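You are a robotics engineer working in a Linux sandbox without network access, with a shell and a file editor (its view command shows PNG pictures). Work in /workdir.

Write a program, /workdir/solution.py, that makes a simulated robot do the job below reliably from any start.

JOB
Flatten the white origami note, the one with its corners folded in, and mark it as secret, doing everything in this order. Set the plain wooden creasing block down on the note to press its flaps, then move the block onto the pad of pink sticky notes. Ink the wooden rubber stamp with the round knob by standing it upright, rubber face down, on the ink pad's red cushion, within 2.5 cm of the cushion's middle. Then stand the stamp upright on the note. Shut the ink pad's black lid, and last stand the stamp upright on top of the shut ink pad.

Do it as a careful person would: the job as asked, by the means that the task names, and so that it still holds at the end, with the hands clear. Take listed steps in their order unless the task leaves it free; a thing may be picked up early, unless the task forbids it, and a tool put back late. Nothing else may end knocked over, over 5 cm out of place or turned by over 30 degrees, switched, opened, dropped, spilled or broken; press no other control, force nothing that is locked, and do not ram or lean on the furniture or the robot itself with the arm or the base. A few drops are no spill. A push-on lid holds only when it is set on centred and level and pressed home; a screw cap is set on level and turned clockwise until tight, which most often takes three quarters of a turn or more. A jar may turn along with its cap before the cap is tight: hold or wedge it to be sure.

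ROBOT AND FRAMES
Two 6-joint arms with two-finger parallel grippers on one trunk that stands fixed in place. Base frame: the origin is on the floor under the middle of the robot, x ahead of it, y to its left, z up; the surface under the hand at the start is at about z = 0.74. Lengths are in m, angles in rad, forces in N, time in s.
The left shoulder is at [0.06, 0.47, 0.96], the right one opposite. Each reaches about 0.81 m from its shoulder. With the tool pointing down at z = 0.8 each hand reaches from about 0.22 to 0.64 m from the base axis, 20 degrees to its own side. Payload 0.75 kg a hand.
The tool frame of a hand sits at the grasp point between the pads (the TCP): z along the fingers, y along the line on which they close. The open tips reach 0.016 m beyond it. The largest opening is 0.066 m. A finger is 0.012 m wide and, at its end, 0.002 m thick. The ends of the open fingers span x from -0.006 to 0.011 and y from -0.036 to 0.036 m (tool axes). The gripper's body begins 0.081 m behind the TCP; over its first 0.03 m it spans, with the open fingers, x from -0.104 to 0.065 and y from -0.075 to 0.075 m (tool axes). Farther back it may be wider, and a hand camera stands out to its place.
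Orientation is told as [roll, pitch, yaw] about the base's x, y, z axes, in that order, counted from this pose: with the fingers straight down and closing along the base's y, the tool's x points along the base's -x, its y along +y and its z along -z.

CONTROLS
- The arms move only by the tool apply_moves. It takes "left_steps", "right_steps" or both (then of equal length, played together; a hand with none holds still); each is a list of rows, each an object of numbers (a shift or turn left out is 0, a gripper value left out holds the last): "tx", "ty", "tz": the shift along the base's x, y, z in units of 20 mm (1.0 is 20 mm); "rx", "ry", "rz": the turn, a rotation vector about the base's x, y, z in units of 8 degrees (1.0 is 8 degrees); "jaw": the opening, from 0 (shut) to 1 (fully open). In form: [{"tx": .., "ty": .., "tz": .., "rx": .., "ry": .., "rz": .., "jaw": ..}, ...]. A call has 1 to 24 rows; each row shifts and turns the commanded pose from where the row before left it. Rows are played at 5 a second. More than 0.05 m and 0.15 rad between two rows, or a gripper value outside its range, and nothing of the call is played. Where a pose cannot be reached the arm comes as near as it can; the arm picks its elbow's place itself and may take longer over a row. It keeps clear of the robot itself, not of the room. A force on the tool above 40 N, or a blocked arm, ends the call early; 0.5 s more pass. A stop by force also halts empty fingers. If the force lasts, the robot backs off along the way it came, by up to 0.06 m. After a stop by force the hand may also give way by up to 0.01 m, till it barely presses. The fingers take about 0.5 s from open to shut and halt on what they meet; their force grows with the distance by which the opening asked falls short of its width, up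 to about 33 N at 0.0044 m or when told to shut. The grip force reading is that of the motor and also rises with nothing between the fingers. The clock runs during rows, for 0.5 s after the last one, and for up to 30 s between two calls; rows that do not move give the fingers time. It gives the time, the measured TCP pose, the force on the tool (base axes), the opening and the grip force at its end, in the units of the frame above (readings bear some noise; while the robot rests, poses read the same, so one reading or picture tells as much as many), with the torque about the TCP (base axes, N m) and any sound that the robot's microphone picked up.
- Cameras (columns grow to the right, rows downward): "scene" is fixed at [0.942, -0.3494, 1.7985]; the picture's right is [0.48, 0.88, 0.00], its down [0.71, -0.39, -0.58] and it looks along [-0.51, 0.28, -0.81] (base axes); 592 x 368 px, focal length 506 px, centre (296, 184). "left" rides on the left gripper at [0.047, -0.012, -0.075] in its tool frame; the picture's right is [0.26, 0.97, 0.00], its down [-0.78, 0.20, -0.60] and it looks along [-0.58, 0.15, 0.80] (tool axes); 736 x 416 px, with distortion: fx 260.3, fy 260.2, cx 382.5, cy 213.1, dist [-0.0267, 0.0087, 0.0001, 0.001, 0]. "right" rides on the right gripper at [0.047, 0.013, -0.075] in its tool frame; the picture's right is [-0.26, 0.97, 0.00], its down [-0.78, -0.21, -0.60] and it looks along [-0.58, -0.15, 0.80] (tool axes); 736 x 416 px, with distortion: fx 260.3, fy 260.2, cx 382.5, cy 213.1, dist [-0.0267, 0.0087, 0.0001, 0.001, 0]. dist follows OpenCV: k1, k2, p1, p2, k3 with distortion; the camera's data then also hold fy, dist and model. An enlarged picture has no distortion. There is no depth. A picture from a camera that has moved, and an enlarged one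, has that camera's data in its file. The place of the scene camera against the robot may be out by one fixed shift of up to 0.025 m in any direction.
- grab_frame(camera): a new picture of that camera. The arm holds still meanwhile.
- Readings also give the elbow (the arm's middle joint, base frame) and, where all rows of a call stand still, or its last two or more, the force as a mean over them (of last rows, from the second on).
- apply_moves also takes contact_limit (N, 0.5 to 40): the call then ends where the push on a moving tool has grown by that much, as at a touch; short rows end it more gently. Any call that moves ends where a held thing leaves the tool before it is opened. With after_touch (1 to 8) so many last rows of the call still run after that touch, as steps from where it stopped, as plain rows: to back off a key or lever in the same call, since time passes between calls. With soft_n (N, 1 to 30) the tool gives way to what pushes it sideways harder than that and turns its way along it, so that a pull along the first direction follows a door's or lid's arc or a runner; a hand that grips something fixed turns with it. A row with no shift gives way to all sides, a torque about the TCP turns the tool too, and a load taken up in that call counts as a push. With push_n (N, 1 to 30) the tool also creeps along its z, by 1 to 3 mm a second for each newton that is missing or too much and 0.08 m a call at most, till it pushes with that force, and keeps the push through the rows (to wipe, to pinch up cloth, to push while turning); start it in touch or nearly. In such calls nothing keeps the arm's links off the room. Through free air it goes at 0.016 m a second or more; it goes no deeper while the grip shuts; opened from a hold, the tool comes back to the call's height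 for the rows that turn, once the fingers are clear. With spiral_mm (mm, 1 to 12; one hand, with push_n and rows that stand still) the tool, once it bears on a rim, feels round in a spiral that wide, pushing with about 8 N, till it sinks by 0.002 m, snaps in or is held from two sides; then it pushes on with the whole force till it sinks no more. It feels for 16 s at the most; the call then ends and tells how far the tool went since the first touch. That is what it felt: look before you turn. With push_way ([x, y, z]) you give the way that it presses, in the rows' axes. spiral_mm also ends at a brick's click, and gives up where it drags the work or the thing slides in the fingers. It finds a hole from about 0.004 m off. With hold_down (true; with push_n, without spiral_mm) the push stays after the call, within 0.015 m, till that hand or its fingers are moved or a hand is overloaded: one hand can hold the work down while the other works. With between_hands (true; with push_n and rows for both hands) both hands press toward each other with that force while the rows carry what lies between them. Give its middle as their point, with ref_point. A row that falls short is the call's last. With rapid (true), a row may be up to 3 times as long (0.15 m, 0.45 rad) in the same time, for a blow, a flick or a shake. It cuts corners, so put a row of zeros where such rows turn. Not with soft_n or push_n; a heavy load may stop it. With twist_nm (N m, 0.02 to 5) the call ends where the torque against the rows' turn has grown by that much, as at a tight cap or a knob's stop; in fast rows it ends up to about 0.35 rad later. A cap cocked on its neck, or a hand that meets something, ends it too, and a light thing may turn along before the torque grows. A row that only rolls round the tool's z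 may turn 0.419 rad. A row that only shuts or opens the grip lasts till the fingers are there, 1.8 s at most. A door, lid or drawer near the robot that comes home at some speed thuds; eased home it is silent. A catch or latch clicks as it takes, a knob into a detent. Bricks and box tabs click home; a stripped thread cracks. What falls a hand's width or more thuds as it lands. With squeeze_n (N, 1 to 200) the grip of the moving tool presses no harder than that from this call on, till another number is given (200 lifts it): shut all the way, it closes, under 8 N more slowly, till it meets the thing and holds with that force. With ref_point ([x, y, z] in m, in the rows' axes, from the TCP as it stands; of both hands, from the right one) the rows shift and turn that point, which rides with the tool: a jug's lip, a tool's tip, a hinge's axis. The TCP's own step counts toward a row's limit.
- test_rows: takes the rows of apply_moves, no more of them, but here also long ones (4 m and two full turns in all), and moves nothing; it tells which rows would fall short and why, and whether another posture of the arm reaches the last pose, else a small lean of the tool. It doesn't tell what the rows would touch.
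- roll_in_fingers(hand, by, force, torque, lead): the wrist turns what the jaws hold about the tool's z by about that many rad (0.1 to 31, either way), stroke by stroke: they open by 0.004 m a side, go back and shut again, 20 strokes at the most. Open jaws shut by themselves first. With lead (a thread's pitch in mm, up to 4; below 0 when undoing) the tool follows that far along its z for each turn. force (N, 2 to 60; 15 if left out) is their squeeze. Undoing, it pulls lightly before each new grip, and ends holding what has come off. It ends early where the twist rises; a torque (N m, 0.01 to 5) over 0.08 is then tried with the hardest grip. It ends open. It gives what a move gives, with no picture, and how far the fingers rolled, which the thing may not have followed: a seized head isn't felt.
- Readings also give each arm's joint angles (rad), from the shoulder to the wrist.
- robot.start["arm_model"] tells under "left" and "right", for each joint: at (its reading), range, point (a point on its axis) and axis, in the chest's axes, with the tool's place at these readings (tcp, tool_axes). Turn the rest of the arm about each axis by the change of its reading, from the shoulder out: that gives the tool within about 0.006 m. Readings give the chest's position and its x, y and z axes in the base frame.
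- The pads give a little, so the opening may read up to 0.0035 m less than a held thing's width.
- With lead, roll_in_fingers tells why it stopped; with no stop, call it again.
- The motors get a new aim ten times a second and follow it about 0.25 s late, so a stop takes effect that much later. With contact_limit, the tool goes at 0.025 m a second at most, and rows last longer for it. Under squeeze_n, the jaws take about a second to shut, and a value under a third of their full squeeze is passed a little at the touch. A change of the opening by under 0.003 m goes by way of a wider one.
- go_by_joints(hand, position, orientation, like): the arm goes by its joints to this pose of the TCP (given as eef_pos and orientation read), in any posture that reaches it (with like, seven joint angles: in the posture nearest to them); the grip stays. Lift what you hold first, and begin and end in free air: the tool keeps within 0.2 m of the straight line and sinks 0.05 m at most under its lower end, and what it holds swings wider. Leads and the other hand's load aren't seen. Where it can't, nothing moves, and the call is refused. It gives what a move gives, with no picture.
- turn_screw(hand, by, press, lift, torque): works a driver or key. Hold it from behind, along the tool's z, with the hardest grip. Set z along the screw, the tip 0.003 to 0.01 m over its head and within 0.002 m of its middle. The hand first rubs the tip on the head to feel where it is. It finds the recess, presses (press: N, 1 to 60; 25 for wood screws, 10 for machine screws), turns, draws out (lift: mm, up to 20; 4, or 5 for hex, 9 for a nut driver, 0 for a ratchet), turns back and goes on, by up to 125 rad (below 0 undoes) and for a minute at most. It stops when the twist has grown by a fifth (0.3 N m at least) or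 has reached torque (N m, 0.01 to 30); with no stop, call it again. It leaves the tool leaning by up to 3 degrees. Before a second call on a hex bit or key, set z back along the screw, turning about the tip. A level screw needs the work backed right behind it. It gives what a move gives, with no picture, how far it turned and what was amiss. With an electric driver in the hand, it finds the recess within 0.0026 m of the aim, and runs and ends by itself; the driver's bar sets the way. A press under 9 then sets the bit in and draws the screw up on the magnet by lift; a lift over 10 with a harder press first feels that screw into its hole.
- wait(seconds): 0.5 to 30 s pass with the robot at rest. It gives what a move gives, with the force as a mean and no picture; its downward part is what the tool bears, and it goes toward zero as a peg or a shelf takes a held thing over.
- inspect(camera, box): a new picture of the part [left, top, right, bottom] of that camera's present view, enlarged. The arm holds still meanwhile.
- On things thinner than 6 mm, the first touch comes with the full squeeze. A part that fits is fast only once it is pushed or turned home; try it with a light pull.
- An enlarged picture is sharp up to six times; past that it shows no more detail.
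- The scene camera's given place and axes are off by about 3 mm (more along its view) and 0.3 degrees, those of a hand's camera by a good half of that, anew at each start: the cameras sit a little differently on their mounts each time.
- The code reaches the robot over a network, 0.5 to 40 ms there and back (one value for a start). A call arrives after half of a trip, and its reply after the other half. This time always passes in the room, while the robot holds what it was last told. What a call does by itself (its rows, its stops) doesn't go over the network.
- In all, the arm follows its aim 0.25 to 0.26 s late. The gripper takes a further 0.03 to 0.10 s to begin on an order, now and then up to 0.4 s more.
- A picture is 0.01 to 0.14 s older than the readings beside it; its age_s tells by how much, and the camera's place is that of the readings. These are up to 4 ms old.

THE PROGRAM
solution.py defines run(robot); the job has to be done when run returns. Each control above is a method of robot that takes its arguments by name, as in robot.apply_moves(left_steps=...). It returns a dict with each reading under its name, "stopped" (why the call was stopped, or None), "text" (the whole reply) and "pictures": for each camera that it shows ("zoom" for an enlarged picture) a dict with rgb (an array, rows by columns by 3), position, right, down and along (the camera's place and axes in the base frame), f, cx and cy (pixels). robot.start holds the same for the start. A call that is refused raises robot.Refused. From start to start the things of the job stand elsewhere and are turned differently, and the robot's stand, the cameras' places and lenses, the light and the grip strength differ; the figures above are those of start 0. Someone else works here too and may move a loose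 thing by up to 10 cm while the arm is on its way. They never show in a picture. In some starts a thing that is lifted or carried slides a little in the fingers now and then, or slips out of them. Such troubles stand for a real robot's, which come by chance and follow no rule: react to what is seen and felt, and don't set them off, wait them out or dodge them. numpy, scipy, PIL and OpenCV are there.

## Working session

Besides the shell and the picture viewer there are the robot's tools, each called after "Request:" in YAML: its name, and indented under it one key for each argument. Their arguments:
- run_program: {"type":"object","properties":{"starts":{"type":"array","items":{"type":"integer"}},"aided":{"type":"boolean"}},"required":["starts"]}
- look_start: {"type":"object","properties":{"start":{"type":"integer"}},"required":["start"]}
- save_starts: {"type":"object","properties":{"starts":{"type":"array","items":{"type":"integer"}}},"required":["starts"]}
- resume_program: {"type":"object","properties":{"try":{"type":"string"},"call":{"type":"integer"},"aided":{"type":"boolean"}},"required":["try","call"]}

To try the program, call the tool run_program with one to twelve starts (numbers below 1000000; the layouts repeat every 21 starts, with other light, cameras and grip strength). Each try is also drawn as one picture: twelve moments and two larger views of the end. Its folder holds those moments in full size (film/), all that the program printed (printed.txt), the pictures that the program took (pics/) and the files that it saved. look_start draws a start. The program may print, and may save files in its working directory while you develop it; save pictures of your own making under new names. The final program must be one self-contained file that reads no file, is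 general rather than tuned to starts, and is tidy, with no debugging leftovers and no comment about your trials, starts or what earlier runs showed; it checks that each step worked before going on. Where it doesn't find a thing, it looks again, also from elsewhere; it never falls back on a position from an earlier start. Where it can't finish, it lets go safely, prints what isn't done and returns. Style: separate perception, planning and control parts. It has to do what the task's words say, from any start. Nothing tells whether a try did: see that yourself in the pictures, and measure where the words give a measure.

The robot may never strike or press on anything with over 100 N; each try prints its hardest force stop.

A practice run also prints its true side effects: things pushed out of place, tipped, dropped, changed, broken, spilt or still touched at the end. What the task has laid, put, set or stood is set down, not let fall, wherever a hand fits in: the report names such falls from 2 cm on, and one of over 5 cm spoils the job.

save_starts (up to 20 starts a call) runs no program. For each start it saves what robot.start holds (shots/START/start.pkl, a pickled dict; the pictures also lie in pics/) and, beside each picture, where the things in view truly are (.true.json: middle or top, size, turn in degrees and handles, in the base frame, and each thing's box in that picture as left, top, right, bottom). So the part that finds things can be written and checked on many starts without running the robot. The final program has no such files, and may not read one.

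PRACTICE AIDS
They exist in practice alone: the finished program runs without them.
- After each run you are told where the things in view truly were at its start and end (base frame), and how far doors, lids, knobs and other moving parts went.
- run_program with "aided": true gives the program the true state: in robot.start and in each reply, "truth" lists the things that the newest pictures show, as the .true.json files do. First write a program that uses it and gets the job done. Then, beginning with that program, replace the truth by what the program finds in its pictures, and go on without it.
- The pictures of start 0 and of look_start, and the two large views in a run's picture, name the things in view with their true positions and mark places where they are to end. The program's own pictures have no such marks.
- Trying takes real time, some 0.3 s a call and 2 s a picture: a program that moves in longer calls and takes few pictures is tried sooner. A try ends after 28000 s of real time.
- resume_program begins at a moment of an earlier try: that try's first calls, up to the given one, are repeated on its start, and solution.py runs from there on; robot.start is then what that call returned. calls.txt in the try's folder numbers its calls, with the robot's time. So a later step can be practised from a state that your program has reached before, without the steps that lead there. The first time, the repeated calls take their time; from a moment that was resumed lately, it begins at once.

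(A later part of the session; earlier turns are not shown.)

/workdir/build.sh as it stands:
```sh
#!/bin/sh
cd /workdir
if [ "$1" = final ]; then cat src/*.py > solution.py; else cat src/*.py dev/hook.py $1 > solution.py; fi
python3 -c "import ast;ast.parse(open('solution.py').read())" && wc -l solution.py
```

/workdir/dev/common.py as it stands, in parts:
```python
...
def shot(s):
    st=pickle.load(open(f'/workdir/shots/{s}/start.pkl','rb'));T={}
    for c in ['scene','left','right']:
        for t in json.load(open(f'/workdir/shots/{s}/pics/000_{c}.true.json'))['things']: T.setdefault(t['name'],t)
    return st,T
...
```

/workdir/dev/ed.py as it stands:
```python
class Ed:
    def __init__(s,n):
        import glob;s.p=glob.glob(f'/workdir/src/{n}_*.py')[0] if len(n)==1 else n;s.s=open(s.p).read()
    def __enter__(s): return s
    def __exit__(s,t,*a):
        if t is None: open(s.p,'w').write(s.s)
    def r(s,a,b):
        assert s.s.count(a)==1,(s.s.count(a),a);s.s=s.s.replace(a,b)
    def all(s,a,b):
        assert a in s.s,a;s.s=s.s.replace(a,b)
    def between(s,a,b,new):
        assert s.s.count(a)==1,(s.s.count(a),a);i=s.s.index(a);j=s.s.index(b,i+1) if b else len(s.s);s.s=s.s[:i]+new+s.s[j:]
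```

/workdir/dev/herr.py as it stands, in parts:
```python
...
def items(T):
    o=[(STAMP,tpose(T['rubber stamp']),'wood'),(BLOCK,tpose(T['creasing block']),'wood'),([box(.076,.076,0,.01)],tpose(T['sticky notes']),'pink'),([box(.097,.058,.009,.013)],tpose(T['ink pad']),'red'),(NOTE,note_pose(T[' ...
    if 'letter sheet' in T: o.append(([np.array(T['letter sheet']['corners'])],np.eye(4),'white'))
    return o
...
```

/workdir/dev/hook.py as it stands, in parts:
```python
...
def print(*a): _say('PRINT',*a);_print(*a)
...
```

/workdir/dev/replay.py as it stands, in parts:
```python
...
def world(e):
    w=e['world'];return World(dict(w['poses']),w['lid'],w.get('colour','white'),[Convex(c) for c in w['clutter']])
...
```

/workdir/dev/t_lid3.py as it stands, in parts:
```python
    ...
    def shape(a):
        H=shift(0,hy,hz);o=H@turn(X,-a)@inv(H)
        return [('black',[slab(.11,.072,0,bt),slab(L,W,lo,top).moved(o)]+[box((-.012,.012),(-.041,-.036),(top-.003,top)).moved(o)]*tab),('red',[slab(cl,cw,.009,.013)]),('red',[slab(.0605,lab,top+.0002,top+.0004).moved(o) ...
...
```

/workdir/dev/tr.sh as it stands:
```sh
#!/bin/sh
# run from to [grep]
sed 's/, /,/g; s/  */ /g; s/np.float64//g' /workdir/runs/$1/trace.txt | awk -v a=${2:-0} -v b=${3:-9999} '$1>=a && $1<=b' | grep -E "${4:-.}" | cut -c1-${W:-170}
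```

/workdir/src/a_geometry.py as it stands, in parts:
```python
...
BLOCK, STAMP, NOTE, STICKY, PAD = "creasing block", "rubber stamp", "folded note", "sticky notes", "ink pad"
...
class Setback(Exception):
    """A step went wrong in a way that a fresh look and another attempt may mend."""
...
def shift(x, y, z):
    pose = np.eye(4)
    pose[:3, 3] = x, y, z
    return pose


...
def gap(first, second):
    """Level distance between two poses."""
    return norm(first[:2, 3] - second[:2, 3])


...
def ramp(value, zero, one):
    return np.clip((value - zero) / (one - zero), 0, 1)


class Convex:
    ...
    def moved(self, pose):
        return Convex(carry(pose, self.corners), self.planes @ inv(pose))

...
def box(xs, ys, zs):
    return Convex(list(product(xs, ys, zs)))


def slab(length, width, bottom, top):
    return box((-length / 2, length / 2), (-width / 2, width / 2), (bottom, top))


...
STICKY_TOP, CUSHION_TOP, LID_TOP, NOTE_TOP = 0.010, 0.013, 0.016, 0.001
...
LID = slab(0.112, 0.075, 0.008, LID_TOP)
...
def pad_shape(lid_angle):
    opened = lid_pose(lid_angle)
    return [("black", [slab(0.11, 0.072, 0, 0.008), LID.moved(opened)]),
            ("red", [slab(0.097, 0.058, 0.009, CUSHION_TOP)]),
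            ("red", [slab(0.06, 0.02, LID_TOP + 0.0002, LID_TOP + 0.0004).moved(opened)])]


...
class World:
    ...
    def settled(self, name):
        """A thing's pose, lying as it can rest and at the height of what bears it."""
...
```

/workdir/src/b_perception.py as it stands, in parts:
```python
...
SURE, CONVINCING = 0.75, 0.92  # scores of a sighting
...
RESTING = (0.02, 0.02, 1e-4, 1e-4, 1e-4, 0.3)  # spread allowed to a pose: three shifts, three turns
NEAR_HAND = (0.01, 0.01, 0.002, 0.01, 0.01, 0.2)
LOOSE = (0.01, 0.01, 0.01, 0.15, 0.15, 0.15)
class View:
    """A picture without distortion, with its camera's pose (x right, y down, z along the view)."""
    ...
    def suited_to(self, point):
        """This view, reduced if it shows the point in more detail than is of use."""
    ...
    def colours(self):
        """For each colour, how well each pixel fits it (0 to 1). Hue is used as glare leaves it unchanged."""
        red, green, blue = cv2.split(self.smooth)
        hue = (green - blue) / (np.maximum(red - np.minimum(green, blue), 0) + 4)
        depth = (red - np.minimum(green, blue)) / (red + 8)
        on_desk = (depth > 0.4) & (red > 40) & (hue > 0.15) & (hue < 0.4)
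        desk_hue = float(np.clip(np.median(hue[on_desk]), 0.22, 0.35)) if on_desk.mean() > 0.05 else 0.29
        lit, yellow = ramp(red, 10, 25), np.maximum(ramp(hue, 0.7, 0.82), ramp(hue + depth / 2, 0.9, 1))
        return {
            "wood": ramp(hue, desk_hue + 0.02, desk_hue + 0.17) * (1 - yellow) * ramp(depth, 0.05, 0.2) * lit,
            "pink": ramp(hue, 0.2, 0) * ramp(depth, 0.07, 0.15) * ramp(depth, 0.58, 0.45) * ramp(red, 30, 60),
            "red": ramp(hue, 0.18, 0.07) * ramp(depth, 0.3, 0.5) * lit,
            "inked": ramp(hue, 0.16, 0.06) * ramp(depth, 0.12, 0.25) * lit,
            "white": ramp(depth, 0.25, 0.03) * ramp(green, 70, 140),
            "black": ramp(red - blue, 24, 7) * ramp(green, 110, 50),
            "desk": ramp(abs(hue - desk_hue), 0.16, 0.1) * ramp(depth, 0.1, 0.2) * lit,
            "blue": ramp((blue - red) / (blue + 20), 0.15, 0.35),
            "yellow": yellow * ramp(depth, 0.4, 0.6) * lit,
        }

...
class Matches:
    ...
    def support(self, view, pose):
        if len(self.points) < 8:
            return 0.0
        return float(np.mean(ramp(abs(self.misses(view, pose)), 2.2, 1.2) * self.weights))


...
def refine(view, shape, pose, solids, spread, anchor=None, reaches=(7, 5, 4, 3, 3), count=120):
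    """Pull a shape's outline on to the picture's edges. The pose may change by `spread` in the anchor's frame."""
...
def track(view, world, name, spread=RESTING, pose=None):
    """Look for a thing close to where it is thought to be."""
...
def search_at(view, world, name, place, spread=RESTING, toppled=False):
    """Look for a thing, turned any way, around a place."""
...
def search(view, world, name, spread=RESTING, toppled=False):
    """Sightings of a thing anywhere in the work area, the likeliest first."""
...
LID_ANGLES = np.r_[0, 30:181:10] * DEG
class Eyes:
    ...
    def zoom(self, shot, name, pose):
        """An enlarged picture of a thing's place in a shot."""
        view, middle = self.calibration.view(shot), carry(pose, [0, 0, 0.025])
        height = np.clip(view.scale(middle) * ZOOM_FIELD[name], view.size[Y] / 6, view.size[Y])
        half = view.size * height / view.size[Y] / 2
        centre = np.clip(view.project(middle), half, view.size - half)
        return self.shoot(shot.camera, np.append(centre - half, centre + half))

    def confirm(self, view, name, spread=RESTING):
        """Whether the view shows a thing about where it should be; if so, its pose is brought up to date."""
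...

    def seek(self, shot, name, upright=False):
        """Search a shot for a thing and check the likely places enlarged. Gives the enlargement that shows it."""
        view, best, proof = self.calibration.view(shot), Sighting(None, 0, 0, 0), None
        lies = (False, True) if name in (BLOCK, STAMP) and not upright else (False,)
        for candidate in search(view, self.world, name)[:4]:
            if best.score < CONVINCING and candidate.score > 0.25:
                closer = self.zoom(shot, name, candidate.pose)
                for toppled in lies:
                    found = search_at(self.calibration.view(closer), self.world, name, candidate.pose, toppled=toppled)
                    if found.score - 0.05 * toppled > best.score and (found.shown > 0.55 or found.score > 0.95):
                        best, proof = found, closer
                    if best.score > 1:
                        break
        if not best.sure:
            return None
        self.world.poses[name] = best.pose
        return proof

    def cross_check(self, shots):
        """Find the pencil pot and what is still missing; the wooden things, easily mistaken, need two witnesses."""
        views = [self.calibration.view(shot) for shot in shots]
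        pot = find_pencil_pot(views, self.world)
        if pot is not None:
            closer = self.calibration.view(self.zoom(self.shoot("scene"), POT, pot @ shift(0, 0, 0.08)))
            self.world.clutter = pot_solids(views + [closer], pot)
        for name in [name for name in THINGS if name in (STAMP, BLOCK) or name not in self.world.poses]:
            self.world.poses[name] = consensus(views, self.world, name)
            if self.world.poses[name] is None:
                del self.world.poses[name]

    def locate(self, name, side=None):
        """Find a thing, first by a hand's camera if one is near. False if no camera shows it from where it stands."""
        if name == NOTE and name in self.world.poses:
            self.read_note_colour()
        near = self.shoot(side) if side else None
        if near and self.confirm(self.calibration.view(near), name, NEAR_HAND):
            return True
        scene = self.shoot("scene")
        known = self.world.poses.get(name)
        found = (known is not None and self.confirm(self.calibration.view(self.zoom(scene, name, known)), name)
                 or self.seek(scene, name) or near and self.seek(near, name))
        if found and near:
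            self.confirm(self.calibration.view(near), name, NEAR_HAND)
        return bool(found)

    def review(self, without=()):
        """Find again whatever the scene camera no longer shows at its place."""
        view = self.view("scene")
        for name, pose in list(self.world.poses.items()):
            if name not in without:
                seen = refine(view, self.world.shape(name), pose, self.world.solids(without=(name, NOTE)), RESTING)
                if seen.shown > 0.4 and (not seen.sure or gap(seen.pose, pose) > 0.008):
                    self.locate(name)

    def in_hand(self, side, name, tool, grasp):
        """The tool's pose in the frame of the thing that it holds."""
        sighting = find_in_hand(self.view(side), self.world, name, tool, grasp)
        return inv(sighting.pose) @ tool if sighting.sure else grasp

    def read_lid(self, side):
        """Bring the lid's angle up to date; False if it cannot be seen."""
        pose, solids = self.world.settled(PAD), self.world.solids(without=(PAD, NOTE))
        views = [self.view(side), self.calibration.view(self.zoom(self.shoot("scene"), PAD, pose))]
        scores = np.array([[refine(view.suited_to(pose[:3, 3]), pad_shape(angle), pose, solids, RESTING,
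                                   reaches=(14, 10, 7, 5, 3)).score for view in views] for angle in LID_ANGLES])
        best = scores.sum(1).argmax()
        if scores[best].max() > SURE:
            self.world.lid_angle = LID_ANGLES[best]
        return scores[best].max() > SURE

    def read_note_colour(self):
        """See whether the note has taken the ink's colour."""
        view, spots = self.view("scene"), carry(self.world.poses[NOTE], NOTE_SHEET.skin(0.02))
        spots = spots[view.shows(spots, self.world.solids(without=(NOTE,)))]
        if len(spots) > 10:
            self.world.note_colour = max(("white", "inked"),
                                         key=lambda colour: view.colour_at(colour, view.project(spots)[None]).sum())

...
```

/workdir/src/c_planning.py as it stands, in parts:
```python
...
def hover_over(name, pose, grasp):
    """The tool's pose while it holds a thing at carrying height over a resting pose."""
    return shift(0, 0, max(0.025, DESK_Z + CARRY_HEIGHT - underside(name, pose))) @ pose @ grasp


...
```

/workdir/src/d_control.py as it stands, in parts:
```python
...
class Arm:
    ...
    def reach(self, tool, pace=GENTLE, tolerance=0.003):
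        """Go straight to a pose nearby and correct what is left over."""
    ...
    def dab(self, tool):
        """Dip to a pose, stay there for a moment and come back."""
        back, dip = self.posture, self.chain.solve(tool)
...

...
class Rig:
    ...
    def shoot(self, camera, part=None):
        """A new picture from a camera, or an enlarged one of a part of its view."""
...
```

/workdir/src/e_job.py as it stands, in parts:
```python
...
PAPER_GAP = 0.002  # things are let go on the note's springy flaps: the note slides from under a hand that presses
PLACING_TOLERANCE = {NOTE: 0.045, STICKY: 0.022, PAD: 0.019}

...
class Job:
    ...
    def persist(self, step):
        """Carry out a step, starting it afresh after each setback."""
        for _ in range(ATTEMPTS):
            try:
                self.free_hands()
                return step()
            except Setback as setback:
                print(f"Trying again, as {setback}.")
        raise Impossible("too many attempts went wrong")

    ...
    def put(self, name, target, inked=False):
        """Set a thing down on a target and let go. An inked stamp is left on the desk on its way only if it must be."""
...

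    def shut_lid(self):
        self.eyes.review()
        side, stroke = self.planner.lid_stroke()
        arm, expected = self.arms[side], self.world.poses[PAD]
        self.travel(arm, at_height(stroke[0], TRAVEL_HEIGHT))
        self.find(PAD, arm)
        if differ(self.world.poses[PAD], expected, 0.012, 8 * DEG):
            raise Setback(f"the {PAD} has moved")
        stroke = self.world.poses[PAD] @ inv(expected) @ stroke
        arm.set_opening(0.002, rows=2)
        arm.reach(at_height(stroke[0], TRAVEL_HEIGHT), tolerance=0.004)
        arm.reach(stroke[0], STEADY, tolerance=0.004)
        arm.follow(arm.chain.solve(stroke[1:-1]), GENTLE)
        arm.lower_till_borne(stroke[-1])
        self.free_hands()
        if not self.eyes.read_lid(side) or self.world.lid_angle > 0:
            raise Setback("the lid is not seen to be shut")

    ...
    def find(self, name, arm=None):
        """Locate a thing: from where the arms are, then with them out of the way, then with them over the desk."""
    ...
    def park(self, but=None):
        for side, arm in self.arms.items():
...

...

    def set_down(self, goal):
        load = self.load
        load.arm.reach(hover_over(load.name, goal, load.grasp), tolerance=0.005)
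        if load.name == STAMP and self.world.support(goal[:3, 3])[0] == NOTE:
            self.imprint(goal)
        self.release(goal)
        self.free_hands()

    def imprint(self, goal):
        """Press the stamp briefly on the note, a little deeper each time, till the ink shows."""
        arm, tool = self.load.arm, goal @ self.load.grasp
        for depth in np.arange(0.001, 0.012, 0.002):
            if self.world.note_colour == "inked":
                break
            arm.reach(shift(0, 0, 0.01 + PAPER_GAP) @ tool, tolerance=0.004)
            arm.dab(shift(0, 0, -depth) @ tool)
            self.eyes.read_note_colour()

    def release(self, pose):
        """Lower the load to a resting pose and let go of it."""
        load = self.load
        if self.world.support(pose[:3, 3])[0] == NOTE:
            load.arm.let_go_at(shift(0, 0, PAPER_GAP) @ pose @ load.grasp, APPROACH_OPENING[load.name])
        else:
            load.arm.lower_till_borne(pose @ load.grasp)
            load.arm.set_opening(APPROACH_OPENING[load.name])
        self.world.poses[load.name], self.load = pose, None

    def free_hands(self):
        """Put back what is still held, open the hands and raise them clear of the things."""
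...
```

View /workdir/dev/v/m1.png

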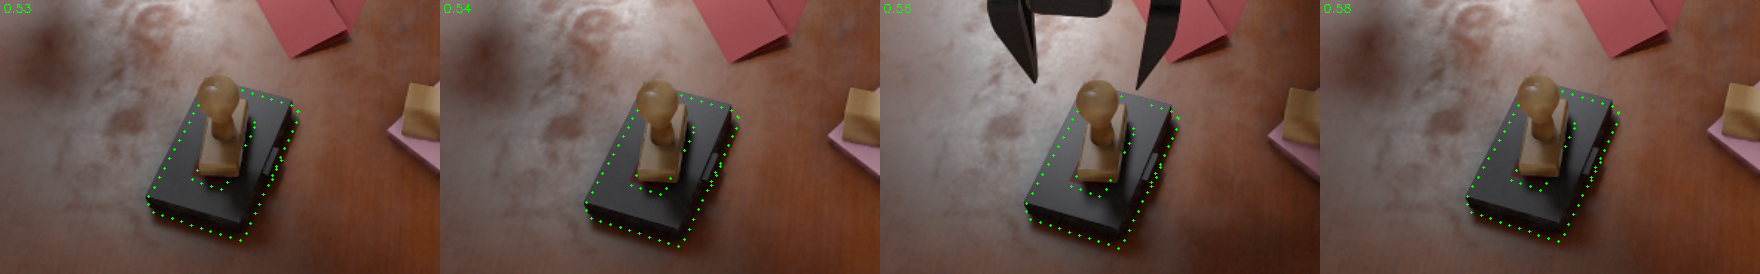

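```bash
cd /workdir; python3 - <<'E'
import sys;sys.path.insert(0,'dev')
from ed import Ed
with Ed('a') as e:
    e.r("LID = slab(0.112, 0.075, 0.008, LID_TOP)\n","LID, LID_TAB = slab(0.1095, 0.072, 0.008, LID_TOP), box((-0.012, 0.012), (-0.041, -0.036), (0.013, LID_TOP))\n")
    e.r('''[slab(0.11, 0.072, 0, 0.008), LID.moved(opened)]''','''[slab(0.11, 0.072, 0, 0.009), LID.moved(opened), LID_TAB.moved(opened)]''')
    e.r("slab(0.097, 0.058,","slab(0.097, 0.059,")
    e.r("slab(0.06, 0.02, LID_TOP","slab(0.0605, 0.0245, LID_TOP")
E
cd dev; cat > t_black.py <<'E'
from t_lid3 import *
import sol
orig=View.colours.func
def trial(f):
    out={0:[],1:[]};rng=np.random.default_rng(0)
    for v,w,p in cases:
        red,green,blue=cv2.split(v.smooth);depth=(red-np.minimum(green,blue))/(red+8)
        v.colours['black']=f(red,green,blue,depth).astype(np.float32)
        for _ in range(2): out[int(w.lid_angle>0)].append(track(v,w,PAD,NEAR_HAND,shift(*rng.normal(0,.004,2),0)@p).score)
    return [np.round([np.mean(x),np.percentile(x,10),min(x)],2).tolist() for x in out.values()]
for n,f in dict(now=lambda r,g,b,d:ramp(r-b,24,7)*ramp(g,110,50),
  a=lambda r,g,b,d:ramp(r-b,24,7)*ramp(g,110,50)*ramp(d,.5,.3),
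  b=lambda r,g,b,d:ramp(r-b,24,7)*ramp(g,110,50)*ramp(d,.4,.2),
  c=lambda r,g,b,d:ramp(r-b,24,7)*ramp(g,110,50)*ramp(d,.3,.1),
  d=lambda r,g,b,d:ramp(r-b,16,4)*ramp(g,110,50),
  e=lambda r,g,b,d:ramp(r-b,16,4)*ramp(g,170,50)*ramp(d,.4,.2),
  f=lambda r,g,b,d:ramp(r-b,24,7)*ramp(g,170,50)*ramp(d,.4,.2),
  g=lambda r,g,b,d:.3+.4*ramp(r-b,24,7)*ramp(g,110,50)*ramp(d,.4,.2),
  ).items(): print(n,trial(f))
E
python3 t_black.py
```

```text
39 18
now [[0.91, 0.67, 0.61], [0.94, 0.81, 0.76]]
a [[0.96, 0.86, 0.84], [0.96, 0.83, 0.82]]
b [[0.92, 0.82, 0.81], [0.94, 0.82, 0.79]]
c [[0.86, 0.69, 0.52], [0.87, 0.81, 0.69]]
d [[0.94, 0.78, 0.72], [0.94, 0.79, 0.77]]
e [[0.92, 0.82, 0.79], [0.93, 0.8, 0.79]]
f [[0.92, 0.82, 0.81], [0.94, 0.82, 0.8]]
g [[0.92, 0.81, 0.78], [0.95, 0.84, 0.82]]
```

```bash
cd /workdir; dev/tr.sh 017_start1 60 60.9 'block' | cut -c12-110 | head -14; W=230 dev/tr.sh 017_start1 0 999 CAL; dev/tr.sh 017_start1 171 191 'stamp|note|GRIP' | cut -c12-140; for r in runs/017*; do grep -h "borne at" $r/trace.txt | sed 's/.*borne at//' | awk -F, '{printf "%s ", $3}'; echo; done
```

```text
25 MOVED creasing block [52.0,18.0,0.0] apply_moves
26 track (26,'right') block 0.61 (s0.56 f0.58 v0.87) err [-22.4,-30.0,-2.6] yaw 1 lean 0/0 UNSURE
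28 track (28,'sceneZ') block 0.00 (s0.20 f0.02 v0.50) err [-46.0,1.0,0.0] yaw -20 lean 0/0 UNSURE
29 search_at (29,'sceneZ') block 0.67 (s0.65 f0.30 v0.99) err [-61.8,-152.9,0.0] yaw 59 lean 0/0 UN
29 search_at (29,'sceneZ') block 0.38 (s0.35 f0.30 v0.99) err [-65.9,-155.5,24.0] yaw -0 lean 180/0
30 search_at (30,'sceneZ') block 0.66 (s0.64 f0.30 v0.99) err [-61.7,-153.1,0.0] yaw 59 lean 0/0 UN
30 search_at (30,'sceneZ') block 0.73 (s0.70 f0.30 v0.99) err [-65.9,-155.2,24.0] yaw -0 lean 180/0
31 search_at (31,'sceneZ') block 0.56 (s0.97 f0.88 v0.23) err [-0.8,-1.6,0.0] yaw 0 lean 0/0 UNSURE
31 search_at (31,'sceneZ') block 0.56 (s0.97 f0.88 v0.23) err [7.1,-8.7,15.8] yaw -99 lean 113/0 T 
32 search_at (32,'sceneZ') block 0.01 (s0.20 f0.10 v0.99) err [-147.6,21.3,0.0] yaw -1 lean 0/0 UNS
32 search_at (32,'sceneZ') block 0.01 (s0.21 f0.09 v0.99) err [-153.8,21.0,17.0] yaw 126 lean 90/0 
33 search_at (33,'rightZ') block 0.59 (s0.53 f0.64 v0.96) err [-0.6,-5.1,-0.0] yaw 1 lean 0/0 UNSUR
33 search_at (33,'rightZ') block 0.95 (s0.86 f0.85 v0.99) err [5.8,-10.0,15.8] yaw 99 lean 113/0 T 
33 track (26,'right') block 1.02 (s0.93 f0.90 v0.99) err [5.7,-11.1,13.4] yaw 99 lean 113/0 
 30.6 c28 p19 CAL [0.81 0.78] {'left': [-0.8,-0.0,0.1,1.0,-1.1,2.9],'right': [-1.3,0.2,0.2,1.2,0.3,0.4]} [2.4,-4.1,-26.0,5.3,0.8,-2.0] 5s ['err [0.9,-1.9,-0.0] yaw 0 lean 0/0','err [-0.1,-2.1,-0.0] yaw -0 lean 0/0']
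 p71 track (71,'right') stamp 1.06 (s1.00 f0.91 v0.60) err [4.1,-7.5,-0.7] yaw -1 lean 0/0 
 p77 track (77,'sceneZ') stamp 1.02 (s0.96 f0.62 v0.99) err [1.8,-0.3,-0.0] yaw -1 lean 0/0 
 p79 PLAN rubber stamp -> folded note right cost 1.2 tilt 32 side 12 x0 
 p80 track (80,'right') stamp 1.05 (s0.99 f0.62 v0.99) err [5.6,-7.7,-1.2] yaw -1 lean 0/0 
 p81 track (81,'right') stamp 1.05 (s0.99 f0.74 v0.84) err [6.0,-7.8,-1.6] yaw -1 lean 0/0 
 p82 track (82,'right') stamp 0.99 (s0.94 f0.49 v0.99) err [6.4,-8.3,-2.5] yaw -1 lean 0/0 
 p82 GRIP 24.6
 p83 find_in_hand (83,'right') stamp 1.03 (s0.99 f0.53 v0.82) err [6.6,-7.2,-3.0] yaw -1 lean 2/0 d [1.4,0.8,1.1] [-0.3,-1.3,-0.6
 p84 find_in_hand (84,'right') stamp 0.94 (s0.90 f0.52 v0.80) err [4.6,-1.9,-3.1] yaw -2 lean 2/2 d [-2.7,-0.3,3.3] [0.5,2.2,0.7]
 p86 track (86,'right') note 1.00 (s1.00 f0.89 v0.31) err [3.4,-6.2,-1.4] yaw -1 lean 0/None 
 -7.9]  -4.1]  2.3]  -2.2] 
 -1.3]  -0.8]  -3.1]  0.2] 
 -1.7]  -4.6]  -3.1] 
 0.6]  -1.7]  1.4]  1.7] 
 -2.5]  -1.1]  0.1] 
 0.8]  -1.5]  0.8]  0.7] 
```

```bash
cd /workdir; python3 - <<'E'
import re,glob,numpy as np
R={}
for f in glob.glob('runs/01[1-7]*/trace.txt'):
    for l in open(f):
        m=re.search(r"search_at \((\d+), '(\w+)'\) +(\w+ ?\w*) ([\d.]+) \(s([\d.]+) f([\d.]+) v([\d.]+)\) err \[([-\d.]+), ([-\d.]+)",l)
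        if m:
            e=np.hypot(float(m[8]),float(m[9]));R.setdefault((m[3],e<15,' T ' in l),set()).add((float(m[4]),float(m[6]),float(m[7])))
for k in sorted(R):
    x=sorted(R[k]);print(k,len(x),[a for a in x if a[2]>.35][:7] if k[1] else x[-5:])
E
```

```text
('block', np.False_, False) 39 [(0.83, 0.49, 0.99), (0.88, 0.7, 0.99), (0.89, 0.7, 0.99), (0.9, 0.7, 0.99), (1.03, 0.85, 0.99)]
('block', np.False_, True) 28 [(0.84, 0.91, 0.99), (0.85, 0.91, 0.99), (0.89, 0.56, 0.99), (0.94, 0.72, 0.99), (0.97, 0.71, 0.5)]
('block', np.True_, False) 29 [(0.51, 0.27, 0.5), (0.59, 0.59, 0.45), (0.59, 0.64, 0.96), (0.67, 0.46, 0.99), (0.69, 0.46, 0.99), (0.73, 0.32, 0.51), (0.74, 0.3, 0.51)]
('block', np.True_, True) 17 [(0.58, 0.6, 0.44), (0.6, 0.52, 0.99), (0.63, 0.36, 0.48), (0.65, 0.29, 0.48), (0.66, 0.37, 0.48), (0.76, 0.67, 0.99), (0.77, 0.67, 0.99)]
('k pad', np.False_, False) 18 [(0.58, 0.9, 0.28), (0.86, 0.82, 0.76), (0.87, 0.82, 0.79), (0.87, 0.83, 0.75), (0.92, 0.93, 0.99)]
('k pad', np.True_, False) 44 [(0.31, 0.31, 0.83), (0.32, 0.26, 0.99), (0.33, 0.31, 0.99), (0.33, 0.42, 0.99), (0.35, 0.27, 0.99), (0.37, 0.29, 0.99), (0.46, 0.47, 0.99)]
('note', np.False_, False) 14 [(0.77, 0.74, 0.99), (0.85, 0.65, 0.99), (0.86, 0.65, 0.99), (0.86, 0.92, 0.44), (0.96, 0.88, 0.99)]
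('note', np.True_, False) 20 [(0.75, 0.71, 0.99), (0.81, 0.79, 0.49), (0.82, 0.79, 0.49), (0.82, 0.87, 0.79), (0.83, 0.8, 0.48), (0.83, 0.81, 0.5), (0.84, 0.81, 0.5)]
('notes', np.False_, False) 2 [(0.71, 0.6, 0.84), (0.94, 0.76, 0.99)]
('notes', np.True_, False) 29 [(0.66, 0.5, 0.78), (0.67, 0.51, 0.78), (0.69, 0.64, 0.84), (0.7, 0.51, 0.73), (0.71, 0.63, 0.84), (0.72, 0.5, 0.73), (0.73, 0.75, 0.41)]
('stamp', np.False_, False) 9 [(0.03, 0.12, 0.99), (0.95, 0.58, 0.99), (0.96, 0.57, 0.99), (0.96, 0.58, 0.99), (1.07, 0.95, 0.99)]
('stamp', np.False_, True) 13 [(0.6, 0.63, 0.99), (0.61, 0.63, 0.99), (0.62, 0.59, 0.99), (0.62, 0.6, 0.99), (1.0, 0.83, 0.99)]
('stamp', np.True_, False) 19 [(0.44, 0.54, 0.99), (0.67, 0.45, 0.99), (0.68, 0.45, 0.99), (0.68, 0.47, 0.99), (0.69, 0.47, 0.99), (0.69, 0.48, 0.99), (0.81, 0.41, 0.99)]
('stamp', np.True_, True) 5 [(0.56, 0.52, 0.99), (0.56, 0.54, 0.99), (0.57, 0.51, 0.99), (0.57, 0.52, 0.99), (0.81, 0.75, 0.42)]
```

```bash
cd /workdir; python3 - <<'E'
import sys;sys.path.insert(0,'dev')
from ed import Ed
with Ed('b') as e:
    e.r("ramp(red - blue, 24, 7) * ramp(green, 110, 50),","ramp(red - blue, 24, 7) * ramp(green, 110, 50) * ramp(depth, 0.5, 0.3),")
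    e.r("NEAR_HAND = (0.01, 0.01, 0.002,","NEAR_HAND = (0.01, 0.01, 0.003,")
    e.between("    def seek(","    def cross_check",'''    def seek(self, shot, name, upright=False):
        """Search a shot for a thing and check the likely places enlarged. Gives the enlargement that shows it."""
        spread = RESTING if shot.camera == "scene" else NEAR_HAND
        lies = (False, True) if name in (BLOCK, STAMP) and not upright else (False,)
        best, pose, proof = SURE, None, None
        for candidate in search(self.calibration.view(shot), self.world, name, spread)[:4]:
            if best < CONVINCING and candidate.score > 0.25:
                closer = self.zoom(shot, name, candidate.pose)
                for toppled in lies:
                    found = search_at(self.calibration.view(closer), self.world, name, candidate.pose, spread, toppled)
                    if found.score - 0.08 * toppled > best and (found.shown > 0.55 or found.score > 0.95):
                        best, pose, proof = found.score - 0.08 * toppled, found.pose, closer
                    if best > 1:
                        break
        if proof:
            self.world.poses[name] = pose
        return proof

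''')
    e.r('''        found = (known is not None and self.confirm(self.calibration.view(self.zoom(scene, name, known)), name)
                 or self.seek(scene, name) or near and self.seek(near, name))
''','''        found = (known is not None and self.confirm(self.calibration.view(self.zoom(scene, name, known)), name)
                 or self.seek(scene, name) or near and self.seek(near, name)
                 or known is not None and name == PAD and self.read_lid(side))
''')
    e.between("    def review(","    def in_hand",'''    def review(self):
        """Find again whatever the scene camera no longer shows at its place."""
        view = self.view("scene")
        for name, pose in list(self.world.poses.items()):
            seen = refine(view, self.world.shape(name), pose, self.world.solids(without=(name, NOTE)), RESTING)
            if seen.shown > 0.4 and (not seen.sure or gap(seen.pose, pose) > 0.008):
                self.locate(name)

''')
    e.between("    def read_lid(","    def read_note_colour",'''    def read_lid(self, side=None):
        """Bring the lid's angle up to date; False if it cannot be seen."""
        pose, solids = self.world.settled(PAD), self.world.solids(without=(PAD, NOTE))
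        shots = [self.zoom(self.shoot("scene"), PAD, pose)] + ([self.shoot(side)] if side else [])
        views = [self.calibration.view(shot).suited_to(pose[:3, 3]) for shot in shots]
        scores = np.array([[refine(view, pad_shape(angle), pose, solids, NEAR_HAND, reaches=(14, 10, 7, 5, 3)).score
                            for view in views] for angle in LID_ANGLES])
        best = (scores.mean(1) + 0.05 * np.isclose(LID_ANGLES, self.world.lid_angle)).argmax()
        if scores[best].max() > SURE:
            self.world.lid_angle = LID_ANGLES[best]
        return scores[best].max() > SURE

''')
with Ed('e') as e:
    e.r('''    def shut_lid(self):
        self.eyes.review()
''','''    def shut_lid(self):
        self.eyes.review()
        self.eyes.read_lid()
        side = self.push_lid() if self.world.lid_angle > 0 else None
        if not self.eyes.read_lid(side):
            self.park()
            if not self.eyes.read_lid():
                self.find(PAD)
        if self.world.lid_angle > 0:
            raise Setback("the lid is still open")

    def push_lid(self):
        """Push the lid over from behind till it bears the fingers; gives the side of the arm that did it."""
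''')
    e.r('''        self.free_hands()
        if not self.eyes.read_lid(side) or self.world.lid_angle > 0:
            raise Setback("the lid is not seen to be shut")
''','''        self.world.lid_angle = 0.0
        self.free_hands()
        return side
''')
    e.between("    def set_down(","    def release(",'''    def set_down(self, goal):
        load = self.load
        load.arm.reach(hover_over(load.name, goal, load.grasp), tolerance=0.005)
        if load.name == STAMP and self.world.support(goal[:3, 3])[0] == NOTE and self.world.note_colour != "inked":
            goal = self.imprint(goal)
        self.release(goal)
        self.free_hands()

    def imprint(self, goal):
        """Dab the stamp on the note, a little deeper each time, till the ink shows; gives the pose to leave it in."""
        load, first_place = self.load, self.world.settled(NOTE)
        on_note = inv(first_place) @ goal
        for depth in np.arange(0.001, 0.016, 0.002):
            load.arm.reach(shift(0, 0, 0.013 - depth / 2) @ goal @ load.grasp, tolerance=0.004)
            load.arm.dab(shift(0, 0, -depth) @ goal @ load.grasp)
            self.eyes.locate(NOTE, load.arm.side)
            goal = self.world.settled(NOTE) @ on_note
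            if self.world.note_colour == "inked":
                return shift(0, 0, min(MARKING_DEPTH - depth, 0)) @ goal
            if gap(self.world.poses[NOTE], first_place) > 0.025:
                raise Setback(f"the {NOTE} has moved")
        return goal

''')
    e.r('''PLACING_TOLERANCE =''','''MARKING_DEPTH = 0.005  # by which the soft arm aims below the paper, at most, when the stamp leaves its mark
PLACING_TOLERANCE =''')
E
grep -n "review(" src/*.py
```

```text
src/b_perception.py:651:    def review(self):
src/e_job.py:79:            self.eyes.review()
src/e_job.py:102:        self.eyes.review()
```

```bash
cd /workdir; python3 - <<'E'
import sys;sys.path.insert(0,'dev')
from ed import Ed
with Ed('e') as e:
    e.between("    def imprint(","    def release(",'''    def imprint(self, goal):
        """Dab the stamp on the note, a little deeper each time, till the ink shows; gives the pose to leave it in."""
        load = self.load
        for depth in np.arange(0.001, 0.016, 0.002):
            if norm(self.note_drift) > MOST_DRIFT:
                break
            before = self.world.settled(NOTE)
            load.arm.reach(shift(0, 0, 0.013 - depth / 2) @ goal @ load.grasp, tolerance=0.004)
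            load.arm.dab(shift(0, 0, -depth) @ goal @ load.grasp)
            self.eyes.locate(NOTE, load.arm.side)
            after = self.world.settled(NOTE)
            if gap(after, before) > 0.04:
                raise Setback(f"the {NOTE} has moved")
            self.note_drift += after[:3, 3] - before[:3, 3]
            goal = after @ inv(before) @ goal
            if self.world.note_colour == "inked":
                return shift(0, 0, min(MARKING_DEPTH - depth, 0)) @ goal
        return goal

''')
    e.r("PLACING_TOLERANCE =","MOST_DRIFT = 0.03  # by which dabbing may shift the note\nPLACING_TOLERANCE =")
    e.r('''        self.load = None

    def steps''','''        self.load, self.note_drift = None, np.zeros(3)

    def steps''')
    e.r('''        if self.world.note_colour != "inked":
            self.put(STAMP, PAD)
            raise Setback("the stamp has left no mark")
''','''        if self.world.note_colour != "inked" and norm(self.note_drift) < MOST_DRIFT:
            self.put(STAMP, PAD)
            self.put(STAMP, NOTE, inked=True)
        if self.world.note_colour != "inked":
            print("Not done: the stamp stands on the note, but no ink shows on the paper.")
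''')
E
./build.sh
```

```text
1875 solution.py
```

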